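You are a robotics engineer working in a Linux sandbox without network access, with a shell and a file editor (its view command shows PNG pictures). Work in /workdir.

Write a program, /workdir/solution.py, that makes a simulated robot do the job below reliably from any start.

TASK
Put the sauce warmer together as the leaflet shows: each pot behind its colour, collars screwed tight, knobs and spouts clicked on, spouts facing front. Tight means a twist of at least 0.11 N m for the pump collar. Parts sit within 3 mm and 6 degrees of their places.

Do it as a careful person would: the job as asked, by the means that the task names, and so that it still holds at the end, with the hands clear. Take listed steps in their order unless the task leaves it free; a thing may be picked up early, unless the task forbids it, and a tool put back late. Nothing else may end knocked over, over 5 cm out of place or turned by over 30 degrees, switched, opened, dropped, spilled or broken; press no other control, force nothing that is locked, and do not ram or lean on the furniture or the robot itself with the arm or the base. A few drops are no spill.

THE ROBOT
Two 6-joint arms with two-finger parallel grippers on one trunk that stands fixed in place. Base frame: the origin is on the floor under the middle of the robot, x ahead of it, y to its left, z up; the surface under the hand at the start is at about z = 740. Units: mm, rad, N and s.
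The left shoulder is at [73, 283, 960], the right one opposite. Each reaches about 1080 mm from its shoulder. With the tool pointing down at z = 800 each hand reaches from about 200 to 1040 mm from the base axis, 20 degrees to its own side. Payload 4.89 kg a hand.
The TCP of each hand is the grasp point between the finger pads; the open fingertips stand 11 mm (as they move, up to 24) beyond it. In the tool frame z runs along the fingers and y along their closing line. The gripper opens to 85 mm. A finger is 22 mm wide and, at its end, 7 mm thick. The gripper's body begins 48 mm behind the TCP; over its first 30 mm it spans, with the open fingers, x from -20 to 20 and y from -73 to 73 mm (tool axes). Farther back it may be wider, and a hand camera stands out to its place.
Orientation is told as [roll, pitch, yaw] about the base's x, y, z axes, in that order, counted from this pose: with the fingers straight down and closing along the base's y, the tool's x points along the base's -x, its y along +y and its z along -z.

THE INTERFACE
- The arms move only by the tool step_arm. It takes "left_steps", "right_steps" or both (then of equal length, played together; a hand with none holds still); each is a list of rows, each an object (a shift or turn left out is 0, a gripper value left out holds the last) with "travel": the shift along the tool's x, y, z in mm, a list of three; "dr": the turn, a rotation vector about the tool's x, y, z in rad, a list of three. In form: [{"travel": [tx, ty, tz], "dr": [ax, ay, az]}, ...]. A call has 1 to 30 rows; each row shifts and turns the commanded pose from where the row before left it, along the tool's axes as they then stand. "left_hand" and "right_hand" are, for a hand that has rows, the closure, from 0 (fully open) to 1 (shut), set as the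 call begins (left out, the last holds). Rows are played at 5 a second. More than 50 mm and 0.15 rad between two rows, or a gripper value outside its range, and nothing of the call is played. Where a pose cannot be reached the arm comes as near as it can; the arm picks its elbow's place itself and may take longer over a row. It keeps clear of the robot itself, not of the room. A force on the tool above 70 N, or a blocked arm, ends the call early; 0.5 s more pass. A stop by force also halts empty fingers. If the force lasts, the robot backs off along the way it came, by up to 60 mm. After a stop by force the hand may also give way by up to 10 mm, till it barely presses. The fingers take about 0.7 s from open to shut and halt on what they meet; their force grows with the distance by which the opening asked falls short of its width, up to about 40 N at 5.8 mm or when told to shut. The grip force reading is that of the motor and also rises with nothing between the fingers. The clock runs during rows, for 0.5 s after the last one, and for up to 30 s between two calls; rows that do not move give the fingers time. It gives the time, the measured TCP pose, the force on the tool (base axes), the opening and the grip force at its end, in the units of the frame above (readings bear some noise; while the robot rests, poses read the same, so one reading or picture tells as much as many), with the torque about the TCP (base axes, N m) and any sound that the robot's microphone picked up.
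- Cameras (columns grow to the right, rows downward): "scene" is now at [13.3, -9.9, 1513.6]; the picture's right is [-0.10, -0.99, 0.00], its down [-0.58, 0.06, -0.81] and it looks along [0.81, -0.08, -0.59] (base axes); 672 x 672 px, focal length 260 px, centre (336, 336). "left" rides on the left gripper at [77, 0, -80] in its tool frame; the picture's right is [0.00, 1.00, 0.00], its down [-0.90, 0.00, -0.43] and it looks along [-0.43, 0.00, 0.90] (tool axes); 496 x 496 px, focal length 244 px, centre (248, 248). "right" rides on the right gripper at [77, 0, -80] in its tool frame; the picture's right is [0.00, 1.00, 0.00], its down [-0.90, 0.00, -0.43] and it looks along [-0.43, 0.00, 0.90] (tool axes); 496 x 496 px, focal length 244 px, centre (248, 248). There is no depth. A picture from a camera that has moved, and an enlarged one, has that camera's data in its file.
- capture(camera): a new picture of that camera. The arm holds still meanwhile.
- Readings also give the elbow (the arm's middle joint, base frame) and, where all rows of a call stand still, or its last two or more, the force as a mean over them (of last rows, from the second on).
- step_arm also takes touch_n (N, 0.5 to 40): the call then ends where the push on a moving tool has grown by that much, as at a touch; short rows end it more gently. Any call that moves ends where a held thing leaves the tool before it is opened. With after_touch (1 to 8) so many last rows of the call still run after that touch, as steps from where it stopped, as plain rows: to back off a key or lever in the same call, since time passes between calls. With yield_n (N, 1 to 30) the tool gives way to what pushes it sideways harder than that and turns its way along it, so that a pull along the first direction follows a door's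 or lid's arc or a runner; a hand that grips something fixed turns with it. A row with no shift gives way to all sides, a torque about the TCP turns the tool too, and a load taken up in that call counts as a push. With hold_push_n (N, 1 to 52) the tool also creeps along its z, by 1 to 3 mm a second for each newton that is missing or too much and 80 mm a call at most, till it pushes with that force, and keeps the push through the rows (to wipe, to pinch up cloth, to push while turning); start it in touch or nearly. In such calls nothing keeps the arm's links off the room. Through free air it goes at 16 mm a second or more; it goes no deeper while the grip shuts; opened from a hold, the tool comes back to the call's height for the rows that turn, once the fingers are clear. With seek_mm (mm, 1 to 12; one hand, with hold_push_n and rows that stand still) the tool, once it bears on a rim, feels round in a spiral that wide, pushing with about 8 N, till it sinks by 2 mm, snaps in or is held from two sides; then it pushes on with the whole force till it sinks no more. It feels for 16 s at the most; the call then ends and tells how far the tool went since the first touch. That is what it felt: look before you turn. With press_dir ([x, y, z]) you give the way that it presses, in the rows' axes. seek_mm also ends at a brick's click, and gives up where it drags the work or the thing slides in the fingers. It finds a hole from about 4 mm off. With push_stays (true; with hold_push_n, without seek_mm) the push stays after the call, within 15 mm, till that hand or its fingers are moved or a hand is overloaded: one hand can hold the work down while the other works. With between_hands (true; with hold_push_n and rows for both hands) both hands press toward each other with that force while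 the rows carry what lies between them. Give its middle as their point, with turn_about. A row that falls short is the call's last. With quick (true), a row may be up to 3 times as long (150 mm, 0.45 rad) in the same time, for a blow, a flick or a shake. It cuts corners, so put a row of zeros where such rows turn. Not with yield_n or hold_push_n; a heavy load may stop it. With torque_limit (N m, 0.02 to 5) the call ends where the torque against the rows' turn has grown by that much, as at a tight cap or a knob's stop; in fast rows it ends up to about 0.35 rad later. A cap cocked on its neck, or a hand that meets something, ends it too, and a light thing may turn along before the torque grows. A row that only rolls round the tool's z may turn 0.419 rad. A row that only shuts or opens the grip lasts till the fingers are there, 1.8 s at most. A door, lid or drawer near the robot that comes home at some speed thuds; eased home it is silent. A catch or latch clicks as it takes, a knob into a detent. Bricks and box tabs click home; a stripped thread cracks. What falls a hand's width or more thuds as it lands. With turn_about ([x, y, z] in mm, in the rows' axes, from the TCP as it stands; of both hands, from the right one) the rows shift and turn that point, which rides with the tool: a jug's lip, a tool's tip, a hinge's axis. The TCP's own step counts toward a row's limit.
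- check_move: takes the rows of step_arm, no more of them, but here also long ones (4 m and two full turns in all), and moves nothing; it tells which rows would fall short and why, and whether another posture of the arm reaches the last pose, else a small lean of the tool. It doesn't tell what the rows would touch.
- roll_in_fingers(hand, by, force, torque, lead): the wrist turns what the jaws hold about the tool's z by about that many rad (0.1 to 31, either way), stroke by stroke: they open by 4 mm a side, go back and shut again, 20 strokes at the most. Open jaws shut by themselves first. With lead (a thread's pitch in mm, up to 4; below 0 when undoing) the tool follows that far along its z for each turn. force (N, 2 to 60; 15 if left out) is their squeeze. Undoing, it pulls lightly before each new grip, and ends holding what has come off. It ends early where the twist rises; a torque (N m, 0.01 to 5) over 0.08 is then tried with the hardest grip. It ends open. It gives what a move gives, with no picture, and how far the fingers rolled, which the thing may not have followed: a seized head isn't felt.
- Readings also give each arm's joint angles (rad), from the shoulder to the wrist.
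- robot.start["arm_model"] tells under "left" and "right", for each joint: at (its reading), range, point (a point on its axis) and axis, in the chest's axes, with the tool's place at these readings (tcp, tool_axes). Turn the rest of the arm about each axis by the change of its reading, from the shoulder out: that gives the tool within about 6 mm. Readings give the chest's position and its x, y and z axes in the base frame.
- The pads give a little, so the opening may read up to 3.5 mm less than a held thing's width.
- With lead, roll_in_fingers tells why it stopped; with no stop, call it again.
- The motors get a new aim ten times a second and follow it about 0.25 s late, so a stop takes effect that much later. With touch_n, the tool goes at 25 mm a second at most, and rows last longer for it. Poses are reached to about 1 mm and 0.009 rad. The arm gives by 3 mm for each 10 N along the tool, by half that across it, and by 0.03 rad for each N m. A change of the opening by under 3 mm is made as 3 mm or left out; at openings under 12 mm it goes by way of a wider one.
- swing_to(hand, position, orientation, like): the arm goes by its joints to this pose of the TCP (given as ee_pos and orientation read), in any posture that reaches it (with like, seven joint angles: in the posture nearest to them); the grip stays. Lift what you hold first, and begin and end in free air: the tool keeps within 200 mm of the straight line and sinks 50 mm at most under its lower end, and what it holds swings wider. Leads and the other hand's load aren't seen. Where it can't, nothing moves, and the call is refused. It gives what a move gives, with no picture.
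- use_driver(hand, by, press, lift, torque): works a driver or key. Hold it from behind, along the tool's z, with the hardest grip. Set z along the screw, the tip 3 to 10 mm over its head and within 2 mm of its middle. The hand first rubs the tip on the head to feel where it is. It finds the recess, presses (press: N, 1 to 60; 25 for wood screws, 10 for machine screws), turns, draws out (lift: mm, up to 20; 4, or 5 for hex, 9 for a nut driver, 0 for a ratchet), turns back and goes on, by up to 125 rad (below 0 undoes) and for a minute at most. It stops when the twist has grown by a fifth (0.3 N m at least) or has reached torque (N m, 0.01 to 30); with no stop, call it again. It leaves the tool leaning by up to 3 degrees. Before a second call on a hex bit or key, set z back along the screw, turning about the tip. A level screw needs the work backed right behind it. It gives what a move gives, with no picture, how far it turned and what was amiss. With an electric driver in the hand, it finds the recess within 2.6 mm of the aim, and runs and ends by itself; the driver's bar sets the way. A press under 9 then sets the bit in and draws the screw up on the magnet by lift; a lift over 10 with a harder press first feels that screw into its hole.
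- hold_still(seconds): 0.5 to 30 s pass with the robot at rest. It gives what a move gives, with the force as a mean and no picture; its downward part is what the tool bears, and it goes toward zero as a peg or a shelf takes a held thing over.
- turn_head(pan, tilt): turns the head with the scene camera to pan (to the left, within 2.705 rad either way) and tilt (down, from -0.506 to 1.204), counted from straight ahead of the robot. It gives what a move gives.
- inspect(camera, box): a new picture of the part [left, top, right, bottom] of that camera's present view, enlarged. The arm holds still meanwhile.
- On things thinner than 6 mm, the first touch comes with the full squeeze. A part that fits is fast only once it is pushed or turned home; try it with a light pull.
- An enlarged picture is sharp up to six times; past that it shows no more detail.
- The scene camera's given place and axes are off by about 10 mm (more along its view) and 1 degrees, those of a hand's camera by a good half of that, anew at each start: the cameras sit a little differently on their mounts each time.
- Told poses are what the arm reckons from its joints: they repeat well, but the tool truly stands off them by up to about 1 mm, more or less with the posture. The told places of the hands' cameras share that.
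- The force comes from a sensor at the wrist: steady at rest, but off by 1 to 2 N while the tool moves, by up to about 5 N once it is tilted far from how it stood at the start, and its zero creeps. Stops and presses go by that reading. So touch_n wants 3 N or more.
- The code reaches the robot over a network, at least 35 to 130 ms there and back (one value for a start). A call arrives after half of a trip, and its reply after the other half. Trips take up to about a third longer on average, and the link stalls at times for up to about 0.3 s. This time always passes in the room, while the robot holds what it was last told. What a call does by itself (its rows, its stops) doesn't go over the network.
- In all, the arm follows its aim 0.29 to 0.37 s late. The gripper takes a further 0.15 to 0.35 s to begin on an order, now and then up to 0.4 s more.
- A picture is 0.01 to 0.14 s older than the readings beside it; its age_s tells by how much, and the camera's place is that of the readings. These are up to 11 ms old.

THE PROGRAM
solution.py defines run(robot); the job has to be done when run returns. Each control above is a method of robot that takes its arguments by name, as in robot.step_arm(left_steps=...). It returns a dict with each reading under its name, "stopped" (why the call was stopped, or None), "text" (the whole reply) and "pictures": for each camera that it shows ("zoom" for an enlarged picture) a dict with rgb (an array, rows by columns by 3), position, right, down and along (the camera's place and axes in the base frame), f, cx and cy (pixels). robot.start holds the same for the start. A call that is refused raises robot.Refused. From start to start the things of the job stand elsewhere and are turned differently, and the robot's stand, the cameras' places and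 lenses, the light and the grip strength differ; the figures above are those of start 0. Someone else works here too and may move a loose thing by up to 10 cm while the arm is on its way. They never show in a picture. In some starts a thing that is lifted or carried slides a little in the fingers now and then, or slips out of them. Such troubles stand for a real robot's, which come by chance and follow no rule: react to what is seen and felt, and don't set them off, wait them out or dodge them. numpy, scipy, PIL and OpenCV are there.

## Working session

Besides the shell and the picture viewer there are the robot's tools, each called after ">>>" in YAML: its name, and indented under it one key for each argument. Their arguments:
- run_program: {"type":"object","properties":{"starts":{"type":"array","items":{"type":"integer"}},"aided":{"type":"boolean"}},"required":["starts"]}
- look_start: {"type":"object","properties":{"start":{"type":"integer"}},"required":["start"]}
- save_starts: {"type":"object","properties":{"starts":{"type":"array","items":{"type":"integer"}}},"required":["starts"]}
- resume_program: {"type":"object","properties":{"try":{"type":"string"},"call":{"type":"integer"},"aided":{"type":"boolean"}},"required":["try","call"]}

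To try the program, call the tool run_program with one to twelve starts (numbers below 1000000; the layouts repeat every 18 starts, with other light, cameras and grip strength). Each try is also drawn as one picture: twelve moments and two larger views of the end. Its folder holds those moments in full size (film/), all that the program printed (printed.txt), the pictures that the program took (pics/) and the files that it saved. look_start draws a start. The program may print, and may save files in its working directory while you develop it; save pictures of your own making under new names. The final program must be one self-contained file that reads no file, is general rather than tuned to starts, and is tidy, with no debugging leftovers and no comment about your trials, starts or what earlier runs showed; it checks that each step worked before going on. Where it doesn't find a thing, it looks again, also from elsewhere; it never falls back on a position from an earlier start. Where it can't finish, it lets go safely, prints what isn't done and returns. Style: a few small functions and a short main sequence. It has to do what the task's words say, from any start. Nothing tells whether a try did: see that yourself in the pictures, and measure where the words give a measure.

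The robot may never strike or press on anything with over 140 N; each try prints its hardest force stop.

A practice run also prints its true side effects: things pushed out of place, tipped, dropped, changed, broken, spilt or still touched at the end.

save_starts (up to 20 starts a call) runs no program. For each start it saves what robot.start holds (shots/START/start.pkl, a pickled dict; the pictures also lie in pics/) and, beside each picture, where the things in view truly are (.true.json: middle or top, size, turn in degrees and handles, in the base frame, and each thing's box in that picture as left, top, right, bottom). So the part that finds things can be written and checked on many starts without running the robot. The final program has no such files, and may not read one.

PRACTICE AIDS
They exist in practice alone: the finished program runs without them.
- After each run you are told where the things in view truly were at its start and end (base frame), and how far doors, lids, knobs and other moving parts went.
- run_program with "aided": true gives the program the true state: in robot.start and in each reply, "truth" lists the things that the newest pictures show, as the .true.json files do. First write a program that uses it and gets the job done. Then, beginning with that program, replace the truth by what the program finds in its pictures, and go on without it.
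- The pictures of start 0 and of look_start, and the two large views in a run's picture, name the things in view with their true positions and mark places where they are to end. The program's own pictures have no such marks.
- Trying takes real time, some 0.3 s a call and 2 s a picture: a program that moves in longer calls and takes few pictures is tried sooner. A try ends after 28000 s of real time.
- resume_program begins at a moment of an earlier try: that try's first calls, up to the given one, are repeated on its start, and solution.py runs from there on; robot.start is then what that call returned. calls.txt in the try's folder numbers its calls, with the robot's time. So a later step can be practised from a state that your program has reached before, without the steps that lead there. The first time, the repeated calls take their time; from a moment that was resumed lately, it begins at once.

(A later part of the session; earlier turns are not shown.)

```bash
cd /workdir; cat src/f_survey.py src/g_work.py
```

```text
# ---------------------------------------------------------------- the bench and what stands on it

@dataclass(eq=False)
class Well:
    name: str
    y: float
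    parts: dict
    colour: np.ndarray = None    # of its label


class Bench:
    def __init__(self, robot):
        self.arms = [Arm(robot, "left"), Arm(robot, "right")]
        self.head = Head(robot)
        self.things, self.phantoms, self.wells, self.housing = [], [], [], None

    @property
    def seated(self):
        return [part for well in self.wells for part in well.parts.values()]

    def loose(self, shape):
        return [thing for thing in self.things if thing.shape is shape and thing not in self.seated]

    def lacks(self, shape):
        return sum(thing.shape is shape for thing in self.things) < 2

    def travel(self, arm, goal):
        self.park(but=arm)
        arm.go(*route(arm, goal, self.things))

    def park(self, but=None):
        for arm in self.arms:
            if arm is not but and apart(arm.pose, arm.home) > 20:
                arm.go(*route(arm, arm.home, self.things))

    def look(self, arm, *subjects, margin=8):
        """A picture of these things by the arm's camera."""
        return arm.look(np.vstack([thing.cloud for thing in subjects]), self.things + [arm.fingers], margin)


def region(centre, half):
    return centre + np.array(list(product((-half, half), (-half, half), (0, 110))))


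def vantage(arm, point, turn, tilt, distance):
    """The tool pose from which the hand's camera sees the point."""
    pose = tool_pose(point, arm.heading(point) + turn, tilt, 0)
    return shifted(pose, point - apply(pose, arm.mount[:3, 3] + distance * np.array([-0.34, 0, 0.94])))


def find_housing(bench):
    centre = np.array([840, 80, TABLE])
    view = bench.head.look(region(centre, 420))
    sureness, pose = spot(view, HOUSING, centre, 300)[0]
    if sureness < SURE:
        raise Trouble("the housing is not to be seen")
    bench.housing = Thing(HOUSING, pose)
    bench.things = [bench.housing]
    bench.wells = [Well(name, y, {HOUSING: bench.housing}) for name, y in zip(("left", "right"), WELLS)]
    view.blockers = list(bench.things)
    bench.things += [Thing(LEAFLET, pose) for _, pose in spot(view, LEAFLET, pose[:3, 3] + (180, 0, 0), 120)[:1]]


def calibrate_hand(bench, arm):
    """Finds the camera's true mounting, and the housing's pose, from several views of the housing."""
    housing, views = bench.housing, []
    for turn, tilt in ((0, 0.3), (0.9, 0.35), (0, 0.8), (-0.9, 0.35)):
        poses = (vantage(arm, housing.place + 70 * UP, turn, tilt + more, 290) for more in (0, 0.15, 0.3))
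        bench.travel(arm, max(poses, key=lambda pose: min(arm.slack(pose), 5)))
        views.append(arm.look(housing.cloud, [arm.fingers], margin=20))
    pose = spot(views[0], HOUSING, np.r_[housing.place[:2], TABLE], 60)[0][1]
    for reach in (14, 5, 2):
        pose, quality = fit(views, HOUSING, upright(*pose[:2, 3], TABLE, yaw_of(pose)), (9, 9, 1, 0, 0, 0.1), reach,
                            mount_slack=(6, 6, 6, 0.012, 0.012, 0.012))
    if quality < 0.7:
        raise Trouble("the views of the housing do not agree")
    housing.pose, arm.mount = pose, inv(arm.pose) @ views[-1].camera


def calibrate_head(bench):
    """Corrects the scene camera by the housing's known pose, and reads the labels' colours."""
    bench.park()
    housing = bench.housing
    view = bench.head.look(housing.cloud, margin=50)
    seen = spot(view, HOUSING, np.r_[housing.place[:2], TABLE], 60)[0][1]
    view.camera = shifted(view.camera, housing.place - seen[:3, 3])
    for reach in (6, 2):
        fit([view], HOUSING, housing.pose, np.zeros(6), reach, mount_slack=(15, 15, 15, 0.02, 0.02, 0.02))
    bench.head.camera = view.camera
    for well in bench.wells:
        well.colour = colour_at(view, apply(housing.pose, [(-69, well.y + y, z) for y in (-30, 0, 30) for z in (35, 57)]))


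def outlooks(bench):
    """Pictures of the table, each with its middle: first the scene camera's, then the hands', place by place."""
    bench.park()
    tiles = [np.array([x, y, TABLE]) for x in (700, 980) for y in (-340, -40, 260, 560)]
    yield [(centre, bench.head.look(region(centre, 165), margin=0)) for centre in tiles]
    behind = bench.housing.place + (110, 0, 0)
    stations = [behind + (x, y, 0) for x in (0, -260) for y in (0, 220, -220, 440, -440)]
    for centre in stations:
        options = [(arm, vantage(arm, centre, turn, tilt, 340)) for tilt in (0, 0.15, 0.3, 0.45, 0.6) for turn in (0, 0.7, -0.7)
                   for arm in sorted(bench.arms, key=lambda arm: abs(arm.heading(centre)))]
        for arm, pose in [(arm, pose) for arm, pose in options if arm.slack(pose) > 0][:1]:
            bench.travel(arm, pose)
            yield [(centre, arm.look(region(centre, 150), [arm.fingers], margin=0))]


def sightings(bench, centre, view, shape):
    """Where the view seems to show this shape: on the draining blocks or on the table."""
    seats = {PLUNGER: [(0, 0, 4)], SPOUT: [(0, 52, 24), (0, -52, 24)]}.get(shape)
    if not seats:
        return spot(view, shape, centre, 170)
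    fits = [max((settle([view], shape, block.pose @ frame(seat), loose=0)[::-1] for seat in seats), key=lambda hit: hit[0])
            for block in bench.loose(BLOCK) if np.abs(block.place - centre).max() < 170]
    return [(0.8 * quality, pose) for quality, pose in fits]


def gather(bench, sights, shape):
    """Notes the things of this shape that the pictures show and that are not known yet."""
    hits = []
    for centre, view in sights:
        view.blockers += [thing for thing in bench.things if thing not in view.blockers]
        hits += [(sureness, pose, view) for sureness, pose in sightings(bench, centre, view, shape) if sureness > SURE]
    for _, pose, view in sorted(hits, key=lambda hit: -hit[0]):
        thing = Thing(shape, pose, colour_at(view, apply(pose, circle(43, 100))))
        taken = Relief([other for other in bench.things + bench.phantoms if other.shape is not BLOCK], 2)
        if bench.lacks(shape) and np.mean(taken.headroom(thing.cloud) < -1) < 0.25:
            bench.things.append(thing)


def take_stock(bench):
    """Looks, from ever new places, until two of each part are known."""
    for sights in outlooks(bench):
        for shape in (POT, BODY, BLOCK, COLLAR, KNOB, PLUNGER, SPOUT, SPRING):
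            if bench.lacks(shape):
                gather(bench, sights, shape)
        if not any(map(bench.lacks, STEPS)):
            return


def survey(bench):
    bench.park()
    find_housing(bench)
    for arm in bench.arms:
        calibrate_hand(bench, arm)
    calibrate_head(bench)
    take_stock(bench)


# ---------------------------------------------------------------- fetching and fitting the parts

def refit(views, thing, reach=3.0):
    """Brings a resting thing's pose up to date and tells whether the pictures show it there."""
    for view in views:
        view.blockers = [other for other in view.blockers if other is not thing]
    pose, quality = settle(views, thing.shape, thing.pose, reach)
    for _, guess in search(views[0], thing.shape, thing.place, 12, [yaw_of(thing.pose)])[:2 * (quality < 0.8)]:
        pose, quality = max((pose, quality), settle(views, thing.shape, guess, reach), key=lambda result: result[1])
    for view in views:
        view.blockers.append(thing)
    if quality > GOOD:
        thing.pose = pose
    return quality > GOOD


def see_held(bench, arm):
    """Measures how the part really lies in the fingers."""
    part = arm.held
    view = bench.look(arm, part, margin=12)
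    view.blockers = [arm.fingers]
    slack = (2, 2, 3, 0.04, 0.04, 0.08 * (len(part.shape.yaws) > 1))
    fits = [fit([view], part.shape, raised(part.pose, -slide), slack, 3) for slide in (0, 4, 8, 13)]
    pose, quality = max(fits, key=lambda result: result[1])
    if quality < GOOD:
        raise Trouble(f"the {part.shape.name} is not as it should be in the fingers")
    part.pose = pose
    arm.take(part)


def check_grip(arm):
    step = STEPS[arm.held.shape]
    if not step.width - 3 < arm.opening < step.width + 9:
        raise Trouble(f"the fingers do not hold the {step.shape.name}")


def pick_up(bench, plan):
    arm, part, step = plan.arm, plan.part, STEPS[plan.part.shape]
    arm.grip(step.gape)
    clear = part.shape.cloud[:, 2].max() - step.low + 14
    bench.travel(arm, raised(part.pose @ plan.grasp, clear + 60))
    for height in (clear, None):
        if not refit([bench.look(arm, part, margin=20)], part, 5):
            bench.things.remove(part)
            raise Trouble(f"the {part.shape.name} is no longer there")
        arm.go(raised(part.pose @ plan.grasp, clear), stride=25)
    if arm.feel(part.pose @ plan.grasp):
        raise Trouble(f"the fingers met something beside the {part.shape.name}")
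    arm.grip(0)
    arm.take(part)
    check_grip(arm)
    arm.go(raised(arm.pose, 30), stride=12)


def entry(well, step):
    """The pose of the part as it first meets the one that takes it."""
    mouth = np.add(step.mouth, (0, well.y * (step.into is HOUSING), 0))
    return upright(*apply(well.parts[step.into].pose, mouth), yaw_of(well.parts[HOUSING].pose))


def see_pump(bench, arm, well, *shapes):
    """Brings these parts of the well up to date."""
    parts = [well.parts[shape] for shape in shapes]
    views = [bench.look(arm, *parts)]
    if HOUSING in shapes:
        views.append(bench.head.look(bench.housing.cloud, views[0].blockers))
    for part in parts:
        if not refit(views, part):
            raise Trouble(f"the {well.name} {part.shape.name} is not where it should be")


def line_up(bench, arm, well, spin):
    """Holds the part just over its place, and gives the pose that it has there."""
    step = STEPS[arm.held.shape]
    bench.travel(arm, arm.carrying(raised(entry(well, step), HOVER) @ frame(turn=spin * UP)))
    check_grip(arm)
    see_held(bench, arm)
    see_pump(bench, arm, well, *{PLUNGER: (BODY, PLUNGER)}.get(step.into, (step.into,)))
    start = entry(well, step) @ frame(turn=spin * UP)
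    arm.go(arm.carrying(raised(start, 12)), stride=12)
    arm.go(arm.carrying(raised(start, 5)), stride=12)
    return start


def put_in(bench, arm, well, spin):
    part, step = arm.held, STEPS[arm.held.shape]
    for _ in range(3):
        start = line_up(bench, arm, well, spin)
        end = raised(start, -step.depth)
        if step.shape is COLLAR:
            end[:2, 3] = well.parts[BODY].place[:2]
        arm.heard = ""
        arm.feel(arm.carrying(raised(end, -2 * (step.shape is not SPRING))))
        if start[2, 3] - part.place[2] > 4 and step.push > 4:
            arm.move(raised(arm.pose, end[2, 3] - part.place[2] - 0.65 * step.push), stride=1.5, touch_n=step.push)
        if part.place[2] - end[2, 3] < 2.5:
            break
        arm.go(arm.carrying(raised(start, HOVER)), stride=10)
    else:
        raise Trouble(f"the {step.shape.name} does not go in")
    arm.release(step.gape)
    part.pose = raised(end, -step.sinks * (step.shape is SPRING))
    well.parts[step.shape] = part
    arm.go(raised(arm.pose, 60), stride=20)
    if step.shape is not SPRING:
        see_pump(bench, arm, well, step.shape)


def stroke(bench, well, shape, low, by, pace=0.14, **options):
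    """Turns a seated part by up to this angle, and tells whether the twist stopped the hand."""
    part, step, body = well.parts[shape], STEPS[shape], well.parts[BODY]
    part.pose = upright(*part.place, yaw_of(part.pose))
    arm, grasp, angle = plan_stroke(bench.arms, bench.things, well.parts.values(), part, low + body.place[2] - part.place[2], by)
    arm.grip(step.gape)
    bench.travel(arm, raised(part.pose @ grasp, 45))
    see_pump(bench, arm, well, *{BODY, shape})
    if arm.feel(upright(*part.place, yaw_of(part.pose)) @ grasp):
        raise Trouble(f"the fingers met something beside the {shape.name}")
    arm.grip(0)
    if abs(arm.opening - step.width) > 3:
        raise Trouble(f"the fingers do not hold the {shape.name}")
    up, level, before = arm.pose[2, :3], arm.pose[2, 3], facing(arm.pose)
    if "hold_push_n" in options:
        options["press_dir"] = (-up).tolist()
        arm.play([{}] * 3, hold_push_n=options["hold_push_n"], press_dir=options["press_dir"])
    count = int(np.ceil(abs(angle) / pace))
    pivot = apply(inv(arm.pose), np.r_[part.place[:2], level])
    stopped = arm.play([{"dr": (up * angle / count).tolist()}] * count, turn_about=pivot.tolist(), **options)
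    arm.release(step.gape)
    if "hold_push_n" not in options:
        body.pose = spun(body.pose, body.place, wrap(facing(arm.pose) - before))
    arm.go(raised(arm.pose, 50), stride=20)
    see_pump(bench, arm, well, *{BODY, shape})
    return stopped


def face_front(bench, well, shape, low):
    """Turns the pump, held by this part, until its nipple faces the front."""
    for _ in range(8):
        off = wrap(yaw_of(bench.housing.pose) - yaw_of(well.parts[BODY].pose))
        if abs(off) < 0.025:
            return
        stroke(bench, well, shape, low, off)
    raise Trouble("the pump does not turn to the front")


def tighten(bench, well):
    """Runs the collar down, then turns it tight while the push keeps the pump from turning along."""
    for _ in range(18):
        if (stroke(bench, well, COLLAR, 117, -5, hold_push_n=8, torque_limit=0.085)
                and stroke(bench, well, COLLAR, 112, -1.0, 0.03, hold_push_n=17, torque_limit=0.18)):
            return
    raise Trouble("the collar does not get tight")


def choose(bench, step, well):
    """Plans which loose part goes into this well, leaving a fitting one for the other."""
    if not bench.loose(step.shape):
        raise Trouble(f"a {step.shape.name} is nowhere to be seen")
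    wells = [well] + [other for other in bench.wells if other is not well and step.shape not in other.parts]

    def transfer(part, into):
        goal = raised(entry(into, step), -step.depth)
        return plan_transfer(bench.arms, bench.things, part, goal, into.parts.values())

    def cost(plans):
        if step.shape is POT:
            return sum(np.square(plan.part.colour - into.colour).sum() for plan, into in zip(plans, wells))
        return sum(min(plan.cost, 100) for plan in plans)

    return min((list(map(transfer, parts, wells)) for parts in permutations(bench.loose(step.shape))), key=cost)[0]


def install(bench, step, well):
    if bench.lacks(step.shape):
        take_stock(bench)
    plan = choose(bench, step, well)
    if np.isinf(plan.cost):
        raise Trouble(f"no hand can bring the {step.shape.name} to its place")
    pick_up(bench, plan)
    put_in(bench, plan.arm, well, plan.spin)


def finish(bench, step, well):
    if step.shape is BODY:
        face_front(bench, well, BODY, 101.5)
    if step.shape is COLLAR:
        tighten(bench, well)
        face_front(bench, well, COLLAR, 112)


def let_go(bench):
    for arm in bench.arms:
        arm.release(50)
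        arm.move(raised(arm.pose, 60), stride=15)


def persist(bench, action, *details):
    for tries_left in (3, 2, 1, 0):
        try:
            return action(bench, *details)
        except Trouble as trouble:
            print(f"{trouble}.")
            if not tries_left or any(arm.held for arm in bench.arms):
                raise


def run(robot):
    bench = Bench(robot)
    try:
        persist(bench, survey)
        for step, well in product(STEPS.values(), bench.wells):
            persist(bench, install, step, well)
            persist(bench, finish, step, well)
    except Trouble as trouble:
        print(f"Not done: {trouble}.")
        let_go(bench)
    bench.park()
```

```bash
cd /workdir; cat dev/debug.py dev/build.sh dev/lg.sh dev/show.py dev/lib.py dev/ed.py; ls runs; ls runs/013_start9 | head -40
```

```text
# ================================================================ development wrapper (not part of the final program)
import pickle, traceback, os, re, sys
np.set_printoptions(precision=2, suppress=True, linewidth=200)
DBG = dict(n=0, t=0, truth=[], views=0, calls=0, bench=None)
def log(*a):
    with open('log.txt', 'a') as f: print(f"[{DBG['calls']}|{DBG['t']:.0f}]", *a, file=f)
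def pz(p): return f"({p[0,3]:.1f},{p[1,3]:.1f},{p[2,3]:.1f} y{np.degrees(yaw_of(p)):.1f} l{np.degrees(lean_of(p)):.1f})"
KEYS = {'housing': 'housing', 'pot': ' pot', 'pump body': 'body', 'spring': 'spring', 'plunger': 'plunger', 'collar': 'collar', 'spout': 'spout', 'knob': 'knob'}
def truth_of(shape, pose):
    ts = [t for t in DBG['truth'] if KEYS.get(shape.name, '?') in t['name']]
    if not ts: return ''
    c = apply(pose, (-25.5 if shape is SPOUT else 0, 0, shape.cloud[:, 2].max() / 2))
    t = min(ts, key=lambda t: np.linalg.norm(c[:2] - t['centre'][:2]))
    return f" | T d({c[0]-t['centre'][0]:.1f},{c[1]-t['centre'][1]:.1f},{pose[2,3]-t['foot_top_z'][0]:.1f}) y{(t['yaw']+270)%360-180:.0f} l{t['tilt']}"
class Spy:
    def __init__(s, robot): s.robot = robot; s.start = robot.start; s.Refused = robot.Refused
    def __getattr__(s, name):
        def call(**kw):
            r = getattr(s.robot, name)(**kw); DBG['calls'] += 1; DBG['t'] = r.get('time_s', DBG['t'])
            if r.get('truth'): DBG['truth'] = r['truth']
            if name == 'step_arm':
                side = 'left' if 'left_steps' in kw else 'right'
                extra = [l[:200] for l in r['text'].split('\n') if not l.startswith(('left_', 'right_', 'chest', 'time_s', 'head pan', 'left joints', 'right joints', 'stops so far: 0'))]
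                extra = '; '.join(extra).split('; the commanded')[0].replace('the force on the tool changed by as much as was asked', 'TOUCH')
                opts = {k: (round(v, 2) if isinstance(v, float) else v) for k, v in kw.items() if not k.endswith('_steps') and not isinstance(v, list)}
                log('   .', side[0], len(kw[side + '_steps']), *(f'{k.split("_")[-1 if "hand" in k else 0]}={v}' for k, v in opts.items()), r[side + '_ee_pos'], 'F', r[side + '_contact_force'], 'M', r[side + '_moment'][2], 'w', r[side + '_opening'], extra)
            return r
        return call
def keep(views, shape, guess, pose, tag):
    DBG['views'] += 1
    d = dict(tag=tag, shape=shape.name, guess=guess, pose=pose, views=[dict(png=cv2.imencode('.png', v.rgb.astype('u1'))[1], f=v.f, centre=v.centre, camera=v.camera,
        blockers=[(b.shape.name, b.shape.boxes if b.shape.name == 'hand' else None, b.pose) for b in v.blockers]) for v in views])
    os.makedirs('v', exist_ok=True); pickle.dump(d, open(f"v/{DBG['views']:03d}.pkl", 'wb')); return DBG['views']
_fit = fit
def fit(views, shape, guess, slack, reach=3.0, mount_slack=None):
    pose, q = _fit(views, shape, guess, slack, reach, mount_slack)
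    DBG.setdefault('fits', []).append((q, [copy.copy(v) for v in views], guess, pose))
    for v in DBG['fits'][-1][1]: v.blockers = list(v.blockers)
    DBG['fits'] = DBG['fits'][-40:]
    if mount_slack is not None and reach == 2: log('calib', keep(views, shape, guess, pose, 'calib'), pz(pose), f'q{q:.2f}', truth_of(shape, pose))
    return pose, q
import copy
def traced(name, thing_of):
    inner = globals()[name]
    def outer(*a, **k):
        DBG['fits'] = []; thing = thing_of(*a); before = thing.pose.copy()
        try: return inner(*a, **k)
        finally:
            if DBG['fits']:
                q, views, guess, pose = max(DBG['fits'], key=lambda f: f[0])
                log(' ', name, thing.shape.name, keep(views, thing.shape, before, pose, name), pz(pose), 'moved', pose[:3, 3] - before[:3, 3], f'q{q:.2f}', truth_of(thing.shape, pose))
    globals()[name] = outer
traced('refit', lambda views, thing, *a: thing); traced('see_held', lambda bench, arm, *a: arm.held)
def announced(name, text):
    inner = globals()[name]
    def outer(*a, **k):
        log('>', name, text(*a, **k))
        try: return inner(*a, **k)
        except Trouble as t:
            if not hasattr(t, 'seen'): log('!!! TROUBLE', t); t.seen = 1
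            raise
    globals()[name] = outer
def _install(b, step, well):
    if DBG.get('last') != (step.shape, well.name): DBG['last'] = (step.shape, well.name); save_state(b, step, well)
    return f'{step.shape.name} {well.name}'
def save_state(b, step, well):
    pickle.dump(dict(things=[(t.shape.name, t.pose, t.colour, [w.name for w in b.wells if t in w.parts.values()]) for t in b.things], mounts=[a.mount for a in b.arms], head=b.head.camera,
        colours=[w.colour for w in b.wells], calls=DBG['calls'], step=step.shape.name, well=well.name), open(f"state_{DBG['calls']}.pkl", 'wb'))
announced('install', _install)
announced('survey', lambda b: '')
announced('pick_up', lambda b, p: f'{p.arm.name} cost {p.cost:.1f} tilt {np.arccos(min(1,-p.grasp[2,2])):.2f} yaw {facing(p.part.pose@p.grasp):.2f} spin {p.spin:.2f} {pz(p.part.pose)}')
announced('stroke', lambda b, w, s, low, by, *a, **k: f'{s.name} by {by:.2f} {k.get("torque_limit","")}')
_gather = gather
def gather(bench, sights, shape):
    before = list(bench.things); DBG['sure'] = []
    if DBG.get('sights') is not sights: DBG['sights'] = sights; log('sights', [keep([v], shape, upright(*c), upright(*c), 'sight') for c, v in sights])
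    _gather(bench, sights, shape)
    log('gather', shape.name, *(pz(t.pose) for t in bench.things if t not in before), [round(float(s), 2) for s, _ in distinct(DBG['sure'], 20)[:4]])
_sightings = sightings
def sightings(*a):
    r = _sightings(*a); DBG['sure'] += r; return r
_Bench = Bench
def Bench(robot):
    DBG['bench'] = _Bench(robot); return DBG['bench']
_run = run
def run(robot):
    try: _run(Spy(robot))
    except BaseException: log('!!! CRASH', traceback.format_exc()); raise
    log('END')
#!/bin/bash
cd /workdir; if [ "$1" = final ]; then cat src/[a-z]_*.py > solution.py; else cat src/[a-z]_*.py dev/debug.py $1 > solution.py; fi; python3 -c "import ast;ast.parse(open('solution.py').read())" && wc -l solution.py
#!/bin/bash
# lg.sh run from to  : log lines with call numbers in [from,to]
awk -v a=$2 -v b=$3 '{n=substr($1,2)+0} n>=a && n<=b' /workdir/runs/$1/log.txt | sed -e 's/moved \[[^]]*\] //' -e 's/|[0-9]*\] */] /' -e 's/refit //' -e 's/pump //' -e 's/  | T / T/' -e 's/, /,/g' -e 's/stopped in row \([0-9]*\) ([a-z ]*):/row\1/' -e 's/the torque grew by the amount asked/TORQUE/' | cut -c1-${4:-190}
exec(open('/workdir/dev/lib.py').read())
SH={s.name:s for s in (HOUSING,POT,BODY,SPRING,PLUNGER,COLLAR,SPOUT,KNOB,BLOCK,LEAFLET)}
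def load(run,n):
    d=pickle.load(open(glob.glob(f'/workdir/runs/{run}/v/{int(n):03d}.pkl')[0],'rb')); vs=[]
    for v in d['views']:
        vs.append(View(dict(rgb=cv2.imdecode(v['png'],1),f=v['f'],cx=v['centre'][0]+.5,cy=v['centre'][1]+.5),v['camera'],[Thing(SH.get(n) or Shape('hand',boxes=b),p) for n,b,p in v['blockers']]))
    return d,vs,SH[d['shape']]
if __name__=='__main__':
    cols,size=int(sys.argv[1]),int(sys.argv[2]); ims=[]
    for a in sys.argv[3:]:
        if '_' in a: run=a; continue
        d,vs,sh=load(run,a)
        for v in vs:
            v.blockers=[b for b in v.blockers if not(b.shape is sh and apart(b.pose,d['pose'])<8)]
            im=draw(v,sh,d['pose']) if d['tag']!='sight' else v.rgb[...,::-1].astype('u1')
            im=np.ascontiguousarray(im[::-1,::-1] if v.eye[2]<1400 else im); cv2.putText(im,f"{a} {d['tag']} {sh.name}",(4,20),0,.7,(0,255,255),2); ims.append(im)
    mont(ims,'/workdir/dev/m.png',cols,size)
import sys,pickle,time,glob,json
exec(''.join(open(f).read() for f in sorted(glob.glob('/workdir/src/[a-z]_*.py'))))
sys.path.insert(0,'/workdir/dev'); from mont import mont
np.set_printoptions(precision=2,suppress=True,linewidth=200)
def draw(v,shape,pose,col=(0,255,0),im=None,k=1):
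    if im is None: im=cv2.resize(v.rgb[...,::-1].astype('u1'),None,fx=k,fy=k,interpolation=cv2.INTER_CUBIC)
    P=visible_edges(v,shape,pose,shape.step)[0]
    for u in v.project(P): cv2.circle(im,tuple(np.round((u+.5)*k-.5).astype(int)),1,col,-1)
    return im
def sub(f,a,b):
    p=f if f.startswith('/') else '/workdir/src/'+f
    s=open(p).read(); assert a in s,(f,a); open(p,'w').write(s.replace(a,b))
002_start0
003_start0
004_start0
005_start0
006_start0
007_start0
008_start0
009_start0
010_start0
011_start18
011_start19
011_start20
011_start21
011_start22
011_start23
011_start24
011_start25
011_start26
012_start0
012_start9
013_start0
013_start9
calls.txt
film
film.png
log.txt
pics
printed.txt
solution.py
state_103.pkl
state_142.pkl
state_160.pkl
state_178.pkl
state_198.pkl
state_218.pkl
state_297.pkl
state_32.pkl
state_445.pkl
state_466.pkl
state_487.pkl
state_508.pkl
state_53.pkl
state_74.pkl
v
```

```bash
cd /workdir; dev/lg.sh 013_start9 436 540
```

```text
[436] body 130 (892.6,-10.1,757.9 y16.1 l0.2) q0.93 Td(-0.4,-0.3,-0.1) y16 l0
[436] collar 131 (892.5,-10.7,868.1 y-0.9 l0.0) q0.92 Td(-0.5,-0.7,0.1) y21 l0
[436] > stroke collar by -0.03 
[437] . r 1 hand=0.36 [889.1,-17.6,943.8] F [0.2,-0.5,0.4] M 0.0 w 53.5 
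[438] . r 11 [887.1,-12.8,939.6] F [-0.1,-0.2,0.1] M 0.03 w 53.5 
[439] body 132 (892.6,-10.2,757.7 y16.1 l0.2) q0.88 Td(-0.5,-0.4,-0.3) y16 l0
[439] collar 133 (892.2,-10.6,868.2 y-0.9 l0.0) q0.89 Td(-0.8,-0.6,0.2) y21 l0
[440] . r 16 touch=4 [887.2,-13.0,894.6] F [0.0,-0.1,0.5] M 0.03 w 53.5 
[441] . r 1 hand=1.0 [887.2,-12.9,894.7] F [-0.1,-0.4,0.6] M 0.04 w 38.9 
[442] . r 1 [887.1,-12.8,894.7] F [0.0,-0.4,0.6] M 0.05 w 38.9 
[443] . r 1 hand=0.36 [887.2,-12.8,894.8] F [0.2,-0.5,0.7] M 0.03 w 54.1 
[444] . r 4 [886.5,-13.0,944.6] F [0.5,0.0,-0.4] M 0.0 w 54.1 
[445] body 134 (892.5,-10.4,757.8 y14.3 l0.2) q0.87 Td(-0.6,-0.5,-0.2) y14 l0
[445] collar 135 (892.1,-10.7,868.3 y-0.9 l0.0) q0.82 Td(-0.9,-0.7,0.3) y19 l0
[445] > install spout left
[445] > pick_up left cost 0.5 tilt 0.00 yaw 0.05 spin 0.00 (836.3,355.7,764.0 y2.9 l0.0)
[446] . l 1 hand=0.6 [378.6,598.1,1054.6] F [-0.7,-0.9,-0.4] M 0.0 w 33.7 
[447] . r 26 [378.2,-597.6,1054.6] F [0.2,0.2,-0.1] M 0.01 w 54.1 
[448] . l 20 [836.0,355.5,901.2] F [-1.5,-0.9,-0.1] M 0.0 w 34.0 
[449] spout 136 (838.0,356.4,764.1 y2.6 l0.1) q0.85 Td(0.5,1.2,0.1) y3 l0
[450] . l 4 [838.3,357.0,841.5] F [-1.5,0.4,0.8] M 0.01 w 33.7 
[451] spout 137 (837.6,356.5,764.3 y2.5 l0.1) q0.85 Td(0.1,1.3,0.3) y3 l0
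[452] . l 2 [837.2,355.8,841.4] F [-0.8,-0.9,0.0] M -0.01 w 34.0 
[453] . l 17 touch=4 [837.3,356.5,794.1] F [-0.8,-0.6,0.8] M 0.0 w 33.7 
[454] . l 1 hand=1.0 [837.3,356.5,794.0] F [-0.8,-0.4,0.7] M 0.01 w 18.2 
[455] . l 4 [837.6,356.2,824.2] F [-1.7,0.3,-1.0] M -0.01 w 18.2 
[456] . l 15 [829.7,96.4,936.7] F [-0.9,0.4,0.3] M 0.0 w 18.2 
[457] see_held spout 138 (829.5,96.7,907.6 y15.1 l0.5) q0.88 Td(0.0,0.2,0.6) y15 l0
[458] body 139 (862.5,104.7,758.4 y14.6 l0.1) q0.87 Td(0.4,0.7,0.4) y14 l0
[459] . l 3 [829.4,96.4,913.9] F [-1.1,0.2,-0.1] M 0.0 w 18.2 
[460] . l 2 [829.4,95.3,906.8] F [-1.5,-1.2,-0.1] M 0.01 w 18.2 
[461] . l 9 touch=4 [829.3,95.5,888.1] F [-2.1,-0.3,1.0] M -0.01 w 18.2 row9 TOUCH
[462] . l 13 touch=25 [830.0,95.6,881.3] F [-2.1,0.6,19.3] M 0.02 w 18.2 
[463] . l 4 [829.9,95.5,881.7] F [-1.5,-0.1,4.4] M 0.0 w 18.2 
[464] . l 1 hand=0.6 [830.0,95.5,881.8] F [-1.1,-0.1,0.2] M 0.0 w 34.0 
[465] . l 5 [829.5,95.4,939.3] F [-1.1,-0.3,-0.2] M -0.01 w 34.0 
[466] spout 140 (829.0,95.9,857.6 y16.3 l0.1) q0.86 Td(0.5,0.8,3.6) y17 l4
[466] > install spout right
[466] > pick_up right cost 0.5 tilt 0.25 yaw 0.28 spin 0.00 (771.9,-294.6,764.0 y0.9 l0.0)
[467] . r 1 hand=0.6 [378.0,-597.5,1054.8] F [-0.2,-0.4,0.2] M 0.02 w 34.0 
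[468] . l 24 [380.0,600.4,1054.5] F [-0.9,-0.6,0.1] M 0.0 w 34.0 
[469] . r 19 [765.8,-295.6,902.3] F [-0.6,-0.8,0.1] M 0.02 w 34.0 
[470] spout 141 (770.6,-294.2,764.0 y0.7 l0.0) q0.85 Td(0.1,-0.5,-0.0) y1 l0
[471] . r 4 [764.8,-296.0,843.3] F [0.0,0.1,0.5] M 0.0 w 34.0 
[472] spout 142 (770.0,-294.5,763.9 y0.7 l0.1) q0.83 Td(-0.5,-0.8,-0.1) y1 l0
[473] . r 2 [764.8,-296.2,843.5] F [-0.2,-0.4,0.3] M 0.02 w 34.0 
[474] . r 17 touch=4 [763.5,-296.3,796.2] F [0.0,-0.4,0.5] M 0.04 w 34.0 
[475] . r 1 hand=1.0 [763.6,-296.2,796.3] F [0.3,0.0,0.6] M 0.01 w 17.5 
[476] . r 4 [763.6,-296.5,826.1] F [-0.2,-0.6,-0.9] M 0.0 w 17.5 
[477] . r 16 [853.0,-22.3,940.8] F [0.0,-0.3,-0.3] M 0.03 w 17.5 
[478] see_held spout 143 (858.6,-19.1,908.7 y15.6 l1.4) q0.91 Td(0.1,-0.4,-0.3) y15 l2
[479] body 144 (892.5,-10.7,757.8 y14.4 l0.0) q0.76 Td(-0.5,-0.7,-0.2) y14 l0
[480] . r 4 [854.2,-22.0,916.3] F [-0.2,-0.3,0.3] M 0.04 w 17.5 
[481] . r 2 [853.3,-21.0,908.6] F [0.1,-0.2,0.1] M 0.02 w 17.5 
[482] . r 9 touch=4 [853.8,-21.2,890.5] F [-0.4,-0.2,1.0] M 0.02 w 17.5 row9 TOUCH
[483] . r 13 touch=25 [853.7,-20.8,885.4] F [-3.5,-2.0,20.6] M 0.03 w 17.5 heard: snap
[484] . r 4 [854.0,-20.8,885.6] F [-1.7,-1.2,3.4] M 0.01 w 17.5 
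[485] . r 1 hand=0.6 [854.3,-20.9,883.1] F [-0.2,-0.3,0.0] M 0.02 w 33.7 
[486] . r 5 [853.8,-20.8,942.8] F [-0.2,-0.2,-0.3] M -0.01 w 33.7 
[487] spout 145 (859.8,-18.5,857.0 y13.3 l0.0) q0.90 Td(0.0,-0.4,0.0) y13 l0
[487] > install knob left
[487] > pick_up left cost 0.2 tilt 0.12 yaw -0.26 spin -0.26 (683.7,187.8,740.0 y0.0 l0.0)
[488] . l 1 hand=0.39 [380.1,600.3,1054.5] F [-0.5,-0.6,0.0] M 0.0 w 52.1 
[489] . r 25 [381.3,-600.6,1054.2] F [-0.2,0.0,-0.3] M 0.02 w 33.7 
[490] . l 20 [680.8,188.5,863.1] F [-1.1,-0.7,1.1] M 0.02 w 52.1 
[491] knob 146 (684.9,189.0,740.0 y-0.0 l0.0) q0.98 Td(0.9,-0.0,-0.0) y-44 l0
[492] . l 4 [682.4,189.8,804.0] F [-1.6,-0.6,0.6] M 0.02 w 52.1 
[493] knob 147 (684.8,189.1,740.2 y-0.0 l0.0) q0.95 Td(0.8,0.1,0.2) y-44 l0
[494] . l 2 [682.5,189.6,803.1] F [-0.9,-0.9,0.0] M 0.02 w 52.1 
[495] . l 12 touch=4 [681.6,189.8,770.6] F [-1.3,0.3,0.7] M 0.0 w 52.1 
[496] . l 1 hand=1.0 [681.6,189.8,770.8] F [-1.2,0.4,0.8] M 0.01 w 33.7 
[497] . l 4 [681.2,189.6,800.8] F [-0.9,0.0,0.3] M -0.01 w 33.7 
[498] . l 15 [858.9,107.0,981.9] F [-1.1,-0.4,0.5] M 0.01 w 33.7 
[499] see_held knob 148 (862.0,106.4,951.5 y-1.1 l0.4) q0.93 Td(0.1,0.4,0.5) y-45 l0
[500] body 149 (863.0,104.4,758.5 y14.9 l0.2) q0.95 Td(0.8,0.4,0.5) y14 l0
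[500] plunger 150 (861.8,104.9,832.7 y-0.9 l0.0) q0.96 Td(-0.2,0.9,0.7) y0 l0
[501] . l 3 [858.9,104.8,960.9] F [-1.1,-0.6,0.1] M 0.01 w 33.7 
[502] . l 2 [858.7,106.2,953.0] F [-0.9,-0.3,0.5] M 0.01 w 33.7 
[503] . l 8 touch=4 [858.6,105.1,937.1] F [-1.1,-0.3,1.4] M 0.03 w 33.7 row8 TOUCH
[504] . l 13 touch=25 [859.6,104.9,933.6] F [-1.5,-0.4,23.3] M 0.02 w 33.7 heard: snap
[505] . l 4 [859.2,105.2,934.1] F [0.6,0.3,6.0] M 0.0 w 33.7 
[506] . l 1 hand=0.39 [859.1,105.2,934.2] F [-0.8,-0.4,0.4] M 0.01 w 52.1 
[507] . l 5 [859.0,105.1,990.8] F [-0.9,0.5,-0.1] M -0.01 w 52.1 
[508] knob 151 (862.1,104.4,905.6 y-0.9 l0.0) q0.99 Td(0.1,0.4,0.6) y-47 l0
[508] > install knob right
[508] > pick_up left cost 0.4 tilt 0.38 yaw -0.79 spin 0.00 (695.2,-139.6,740.0 y-0.0 l0.0)
[509] . l 1 hand=0.39 [859.0,105.1,990.7] F [-0.9,0.7,0.0] M -0.02 w 52.1 
[510] . l 14 [689.7,-133.7,866.1] F [-0.9,-0.4,0.1] M 0.05 w 52.1 
[511] knob 152 (695.2,-138.7,740.1 y-0.0 l0.0) q0.99 Td(1.2,0.3,0.1) y-5 l0
[512] . l 4 [689.1,-132.6,804.4] F [-0.6,0.3,0.3] M 0.02 w 52.1 
[513] knob 153 (695.1,-138.7,740.3 y-0.0 l0.0) q0.97 Td(1.1,0.3,0.3) y-5 l0
[514] . l 2 [689.3,-132.7,805.6] F [-1.2,-0.7,0.7] M 0.06 w 52.1 
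[515] . l 13 touch=4 [689.0,-132.8,772.0] F [-0.7,-1.2,-0.1] M 0.06 w 52.1 
[516] . l 1 hand=1.0 [688.7,-132.2,772.2] F [-0.8,-1.1,1.1] M 0.06 w 33.7 
[517] . l 4 [688.9,-131.9,801.7] F [-0.3,-1.2,-0.4] M 0.03 w 33.7 
[518] . l 15 [879.7,-8.8,983.8] F [-1.3,-0.6,0.8] M 0.05 w 33.7 
[519] see_held knob 154 (887.6,-12.9,952.0 y14.1 l0.5) q0.88 Td(0.6,0.0,1.0) y9 l0
[520] body 155 (894.0,-10.1,758.6 y13.9 l0.3) q0.98 Td(0.7,0.1,0.6) y14 l0
[520] plunger 156 (895.9,-11.9,831.5 y29.1 l0.0) q0.64 Td(3.9,-1.9,-0.5) y30 l0
[521] . l 4 [888.6,-7.5,960.5] F [-0.7,-0.2,-0.1] M 0.03 w 33.7 
[522] . l 2 [887.6,-7.7,953.1] F [0.4,-0.8,-0.1] M 0.03 w 33.7 
[523] . l 8 touch=4 [888.6,-7.6,949.4] F [-0.5,-0.4,1.5] M 0.03 w 33.7 row4 TOUCH
[524] . l 5 [887.5,-7.9,982.5] F [-2.0,0.0,0.2] M 0.03 w 33.7 
[525] . l 6 [888.4,-7.5,983.6] F [-1.5,-0.5,0.3] M 0.07 w 33.7 
[526] see_held knob 157 (896.3,-11.9,951.8 y14.1 l0.1) q0.84 Td(0.2,0.2,0.8) y9 l0
[527] body 158 (893.5,-9.9,758.4 y13.3 l0.2) q0.94 Td(0.3,0.2,0.4) y14 l0
[527] plunger 159 (893.3,-10.4,831.5 y29.1 l0.0) q0.91 Td(1.3,-0.4,-0.5) y30 l0
[528] . l 3 [885.2,-5.6,960.3] F [-1.2,-0.1,0.9] M 0.05 w 33.7 
[529] . l 2 [885.4,-6.3,953.3] F [-0.7,-0.3,0.5] M 0.04 w 33.7 
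[530] . l 8 touch=4 [885.4,-6.0,938.3] F [-0.5,0.0,1.2] M 0.03 w 33.7 row8 TOUCH
[531] . l 14 touch=25 [886.8,-6.2,935.9] F [-0.8,-0.3,23.3] M 0.04 w 33.7 heard: snap
[532] . l 4 [886.7,-6.4,936.4] F [0.6,0.3,8.0] M 0.02 w 33.7 
[533] . l 1 hand=0.39 [886.6,-6.3,935.8] F [-0.9,-0.7,0.2] M 0.06 w 52.5 
[534] . l 5 [886.6,-6.5,991.2] F [-0.7,-0.5,0.1] M 0.04 w 52.5 
[535] knob 160 (892.8,-10.3,905.2 y14.1 l0.0) q0.99 Td(0.8,-0.3,0.2) y9 l0
[536] . l 26 [379.5,599.3,1058.9] F [-1.2,-0.6,0.6] M 0.0 w 52.5 
[536] END
```

```bash
cd /workdir; dev/lg.sh 013_start9 240 297 | grep -v -e ' body ' | cut -c1-170; cat runs/013_start9/printed.txt | tail -20; tail -5 runs/013_start9/calls.txt
```

```text
[240] . l 24 [861.4,106.7,943.4] F [-1.4,-0.1,-0.2] M 0.0 w 54.1 
[241] collar 63 (861.4,106.2,875.0 y14.1 l0.0) q0.90 Td(0.4,-0.8,1.0) y-75 l0
[242] . l 16 touch=4 [861.2,106.6,898.2] F [-0.8,0.3,0.6] M 0.0 w 54.1 
[243] . l 1 hand=1.0 [861.3,106.7,898.4] F [-0.9,0.6,0.7] M 0.0 w 38.9 
[244] . l 3 hold=8 [861.3,106.7,898.4] F [-1.7,0.8,7.6] M 0.0 w 38.9 
[245] . l 30 hold=8 torque=0.09 [862.3,106.0,896.9] F [0.8,0.4,6.8] M 0.01 w 38.9 
[246] . l 6 hold=8 torque=0.09 [862.0,105.9,896.6] F [1.7,0.8,9.6] M 0.02 w 38.9 
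[247] . l 3 [861.8,105.8,896.7] F [-0.6,-0.5,-0.4] M 0.02 w 38.9 
[248] . l 1 hand=0.36 [861.3,105.8,897.0] F [-0.2,-0.5,0.4] M -0.01 w 54.8 
[249] . l 4 [861.1,105.7,946.8] F [0.3,1.0,-0.1] M -0.01 w 54.8 
[250] collar 65 (862.2,105.5,874.6 y14.1 l0.0) q0.75 Td(1.2,-0.5,1.6) y-2 l0
[250] > stroke collar by -5.00 0.085
[251] . l 1 hand=0.36 [861.1,105.7,946.8] F [0.1,1.0,0.2] M -0.02 w 54.8 
[252] . l 30 [861.6,105.6,955.7] F [-1.2,-0.1,0.9] M -0.01 w 54.8 
[253] . l 11 [862.5,105.7,943.2] F [-0.9,1.1,0.9] M 0.01 w 54.8 
[254] collar 67 (861.4,104.9,874.2 y14.1 l0.0) q0.82 Td(0.4,-1.1,1.2) y-2 l0
[255] . l 17 touch=4 [862.0,104.9,898.3] F [-0.4,-0.6,0.7] M 0.0 w 54.5 
[256] . l 1 hand=1.0 [862.0,104.9,898.5] F [-0.2,-0.4,0.6] M -0.01 w 38.3 
[257] . l 3 hold=8 [862.1,104.9,898.5] F [-1.0,0.1,7.7] M -0.01 w 38.3 
[258] . l 30 hold=8 torque=0.09 [861.1,105.9,897.0] F [1.8,-0.1,7.4] M 0.01 w 38.3 
[259] . l 6 hold=8 torque=0.09 [861.8,105.3,896.7] F [1.9,-1.0,7.0] M 0.02 w 38.3 
[260] . l 2 [861.3,105.2,896.8] F [2.1,-0.3,2.3] M 0.01 w 38.3 
[261] . l 1 hand=0.36 [861.0,105.8,895.7] F [-0.7,0.3,0.7] M 0.0 w 53.5 
[262] . l 4 [861.2,105.8,945.7] F [-0.2,-0.2,0.3] M -0.01 w 53.5 
[263] collar 69 (861.1,104.8,873.5 y14.1 l0.0) q0.73 Td(1.1,-0.2,2.5) y72 l0
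[263] > stroke collar by -5.00 0.085
[264] . l 1 hand=0.36 [861.2,105.8,945.5] F [-0.3,-0.5,0.2] M -0.02 w 53.5 
[265] . l 30 [860.7,104.7,956.1] F [-1.0,-0.2,0.2] M -0.01 w 53.5 
[266] . l 11 [860.6,104.4,943.7] F [-1.0,-0.2,0.5] M 0.01 w 53.5 
[267] collar 71 (860.8,103.8,873.2 y14.1 l0.0) q0.74 Td(0.8,-1.2,2.2) y72 l0
[268] . l 17 touch=4 [860.6,103.7,898.2] F [-0.6,0.2,0.3] M 0.0 w 53.5 
[269] . l 1 hand=1.0 [860.9,104.0,898.4] F [-0.2,0.1,1.0] M 0.0 w 38.9 
[270] . l 3 hold=8 [861.0,104.0,898.3] F [-1.4,-0.2,7.7] M 0.01 w 38.9 
[271] . l 30 hold=8 torque=0.09 [861.7,104.8,897.1] F [1.0,2.2,6.5] M -0.02 w 38.9 
[272] . l 6 hold=8 torque=0.09 [862.2,104.3,896.6] F [1.8,1.9,8.1] M 0.02 w 38.9 
[273] . l 3 [861.7,104.5,896.8] F [3.0,1.6,1.8] M 0.0 w 38.9 
[274] . l 1 hand=0.36 [861.0,103.3,896.1] F [-0.8,-0.1,0.6] M 0.0 w 54.1 
[275] . l 4 [860.3,104.4,946.1] F [-0.4,-0.3,0.4] M 0.0 w 54.1 
[276] collar 73 (862.0,104.5,872.8 y14.1 l0.0) q0.65 Td(1.0,0.5,3.8) y146 l0
[276] > stroke collar by -5.00 0.085
[277] . l 1 hand=0.36 [860.3,104.3,946.1] F [-0.6,-0.3,0.5] M -0.01 w 54.1 
[278] . l 30 [861.8,104.1,955.9] F [-0.3,-0.1,-0.5] M -0.02 w 54.1 
[279] . l 11 [862.5,104.3,943.6] F [-1.6,0.4,1.2] M 0.01 w 54.1 
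[280] collar 75 (861.3,103.4,872.0 y14.1 l0.0) q0.65 Td(0.3,-0.6,3.0) y146 l0
[281] . l 17 touch=4 [860.8,103.6,897.7] F [-0.1,-0.8,0.7] M 0.01 w 54.1 
[282] . l 1 hand=1.0 [861.0,103.8,897.8] F [-0.1,-0.4,0.1] M 0.01 w 38.0 
[283] . l 3 hold=8 [861.1,103.8,897.7] F [-1.4,-0.1,8.8] M 0.02 w 38.0 
[284] . l 30 hold=8 torque=0.09 [861.8,104.2,896.6] F [-1.4,0.7,-0.2] M -0.06 w 38.0 row28 TORQUE
[285] . l 1 hand=0.36 [861.8,104.2,896.6] F [-1.2,0.0,-0.3] M -0.02 w 54.1 
[286] . l 4 [861.7,104.0,946.5] F [0.0,-0.1,-0.1] M 0.0 w 54.1 
[287] collar 77 (862.1,104.9,871.3 y14.1 l0.0) q0.55 Td(0.1,0.9,3.3) y-64 l0
[287] > stroke collar by -1.00 0.18
[288] . l 1 hand=0.36 [861.6,104.0,946.3] F [0.3,-0.3,-0.1] M 0.01 w 54.1 
[289] . l 17 [859.7,104.5,939.8] F [0.0,-0.1,0.5] M 0.01 w 54.1 
[290] collar 79 (860.6,104.3,870.7 y14.1 l0.0) q0.70 Td(-1.4,0.3,2.7) y-64 l0
[291] . l 17 touch=4 [858.0,104.1,893.9] F [-0.3,-0.3,1.2] M 0.01 w 54.1 
[292] . l 1 hand=1.0 [858.0,104.0,894.0] F [0.3,-0.1,1.3] M 0.0 w 38.9 
[293] . l 3 hold=17 [858.2,104.0,893.8] F [-2.6,-0.6,15.4] M 0.01 w 38.9 
[294] . l 30 hold=17 torque=0.18 [858.5,104.4,893.2] F [-1.2,-0.4,1.3] M -0.04 w 38.9 row3 TORQUE
[295] . l 1 hand=0.36 [858.5,104.4,893.2] F [-1.0,-0.1,0.3] M 0.0 w 54.1 
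[296] . l 4 [858.7,104.3,943.4] F [-0.7,-0.3,-0.2] M 0.0 w 53.5 
[297] collar 81 (861.2,104.6,870.3 y14.1 l0.1) q0.72 Td(-0.8,0.6,2.3) y-67 l0
[297] > install collar right
[297] > pick_up right cost 0.4 tilt 0.38 yaw 0.52 spin -0.26 (702.4,-53.3,740.0 y-0.0 l0.0)
532 1041.4 s step_arm
533 1043.1 s step_arm
534 1044.8 s step_arm
535 1044.9 s inspect
536 1051.0 s step_arm
```

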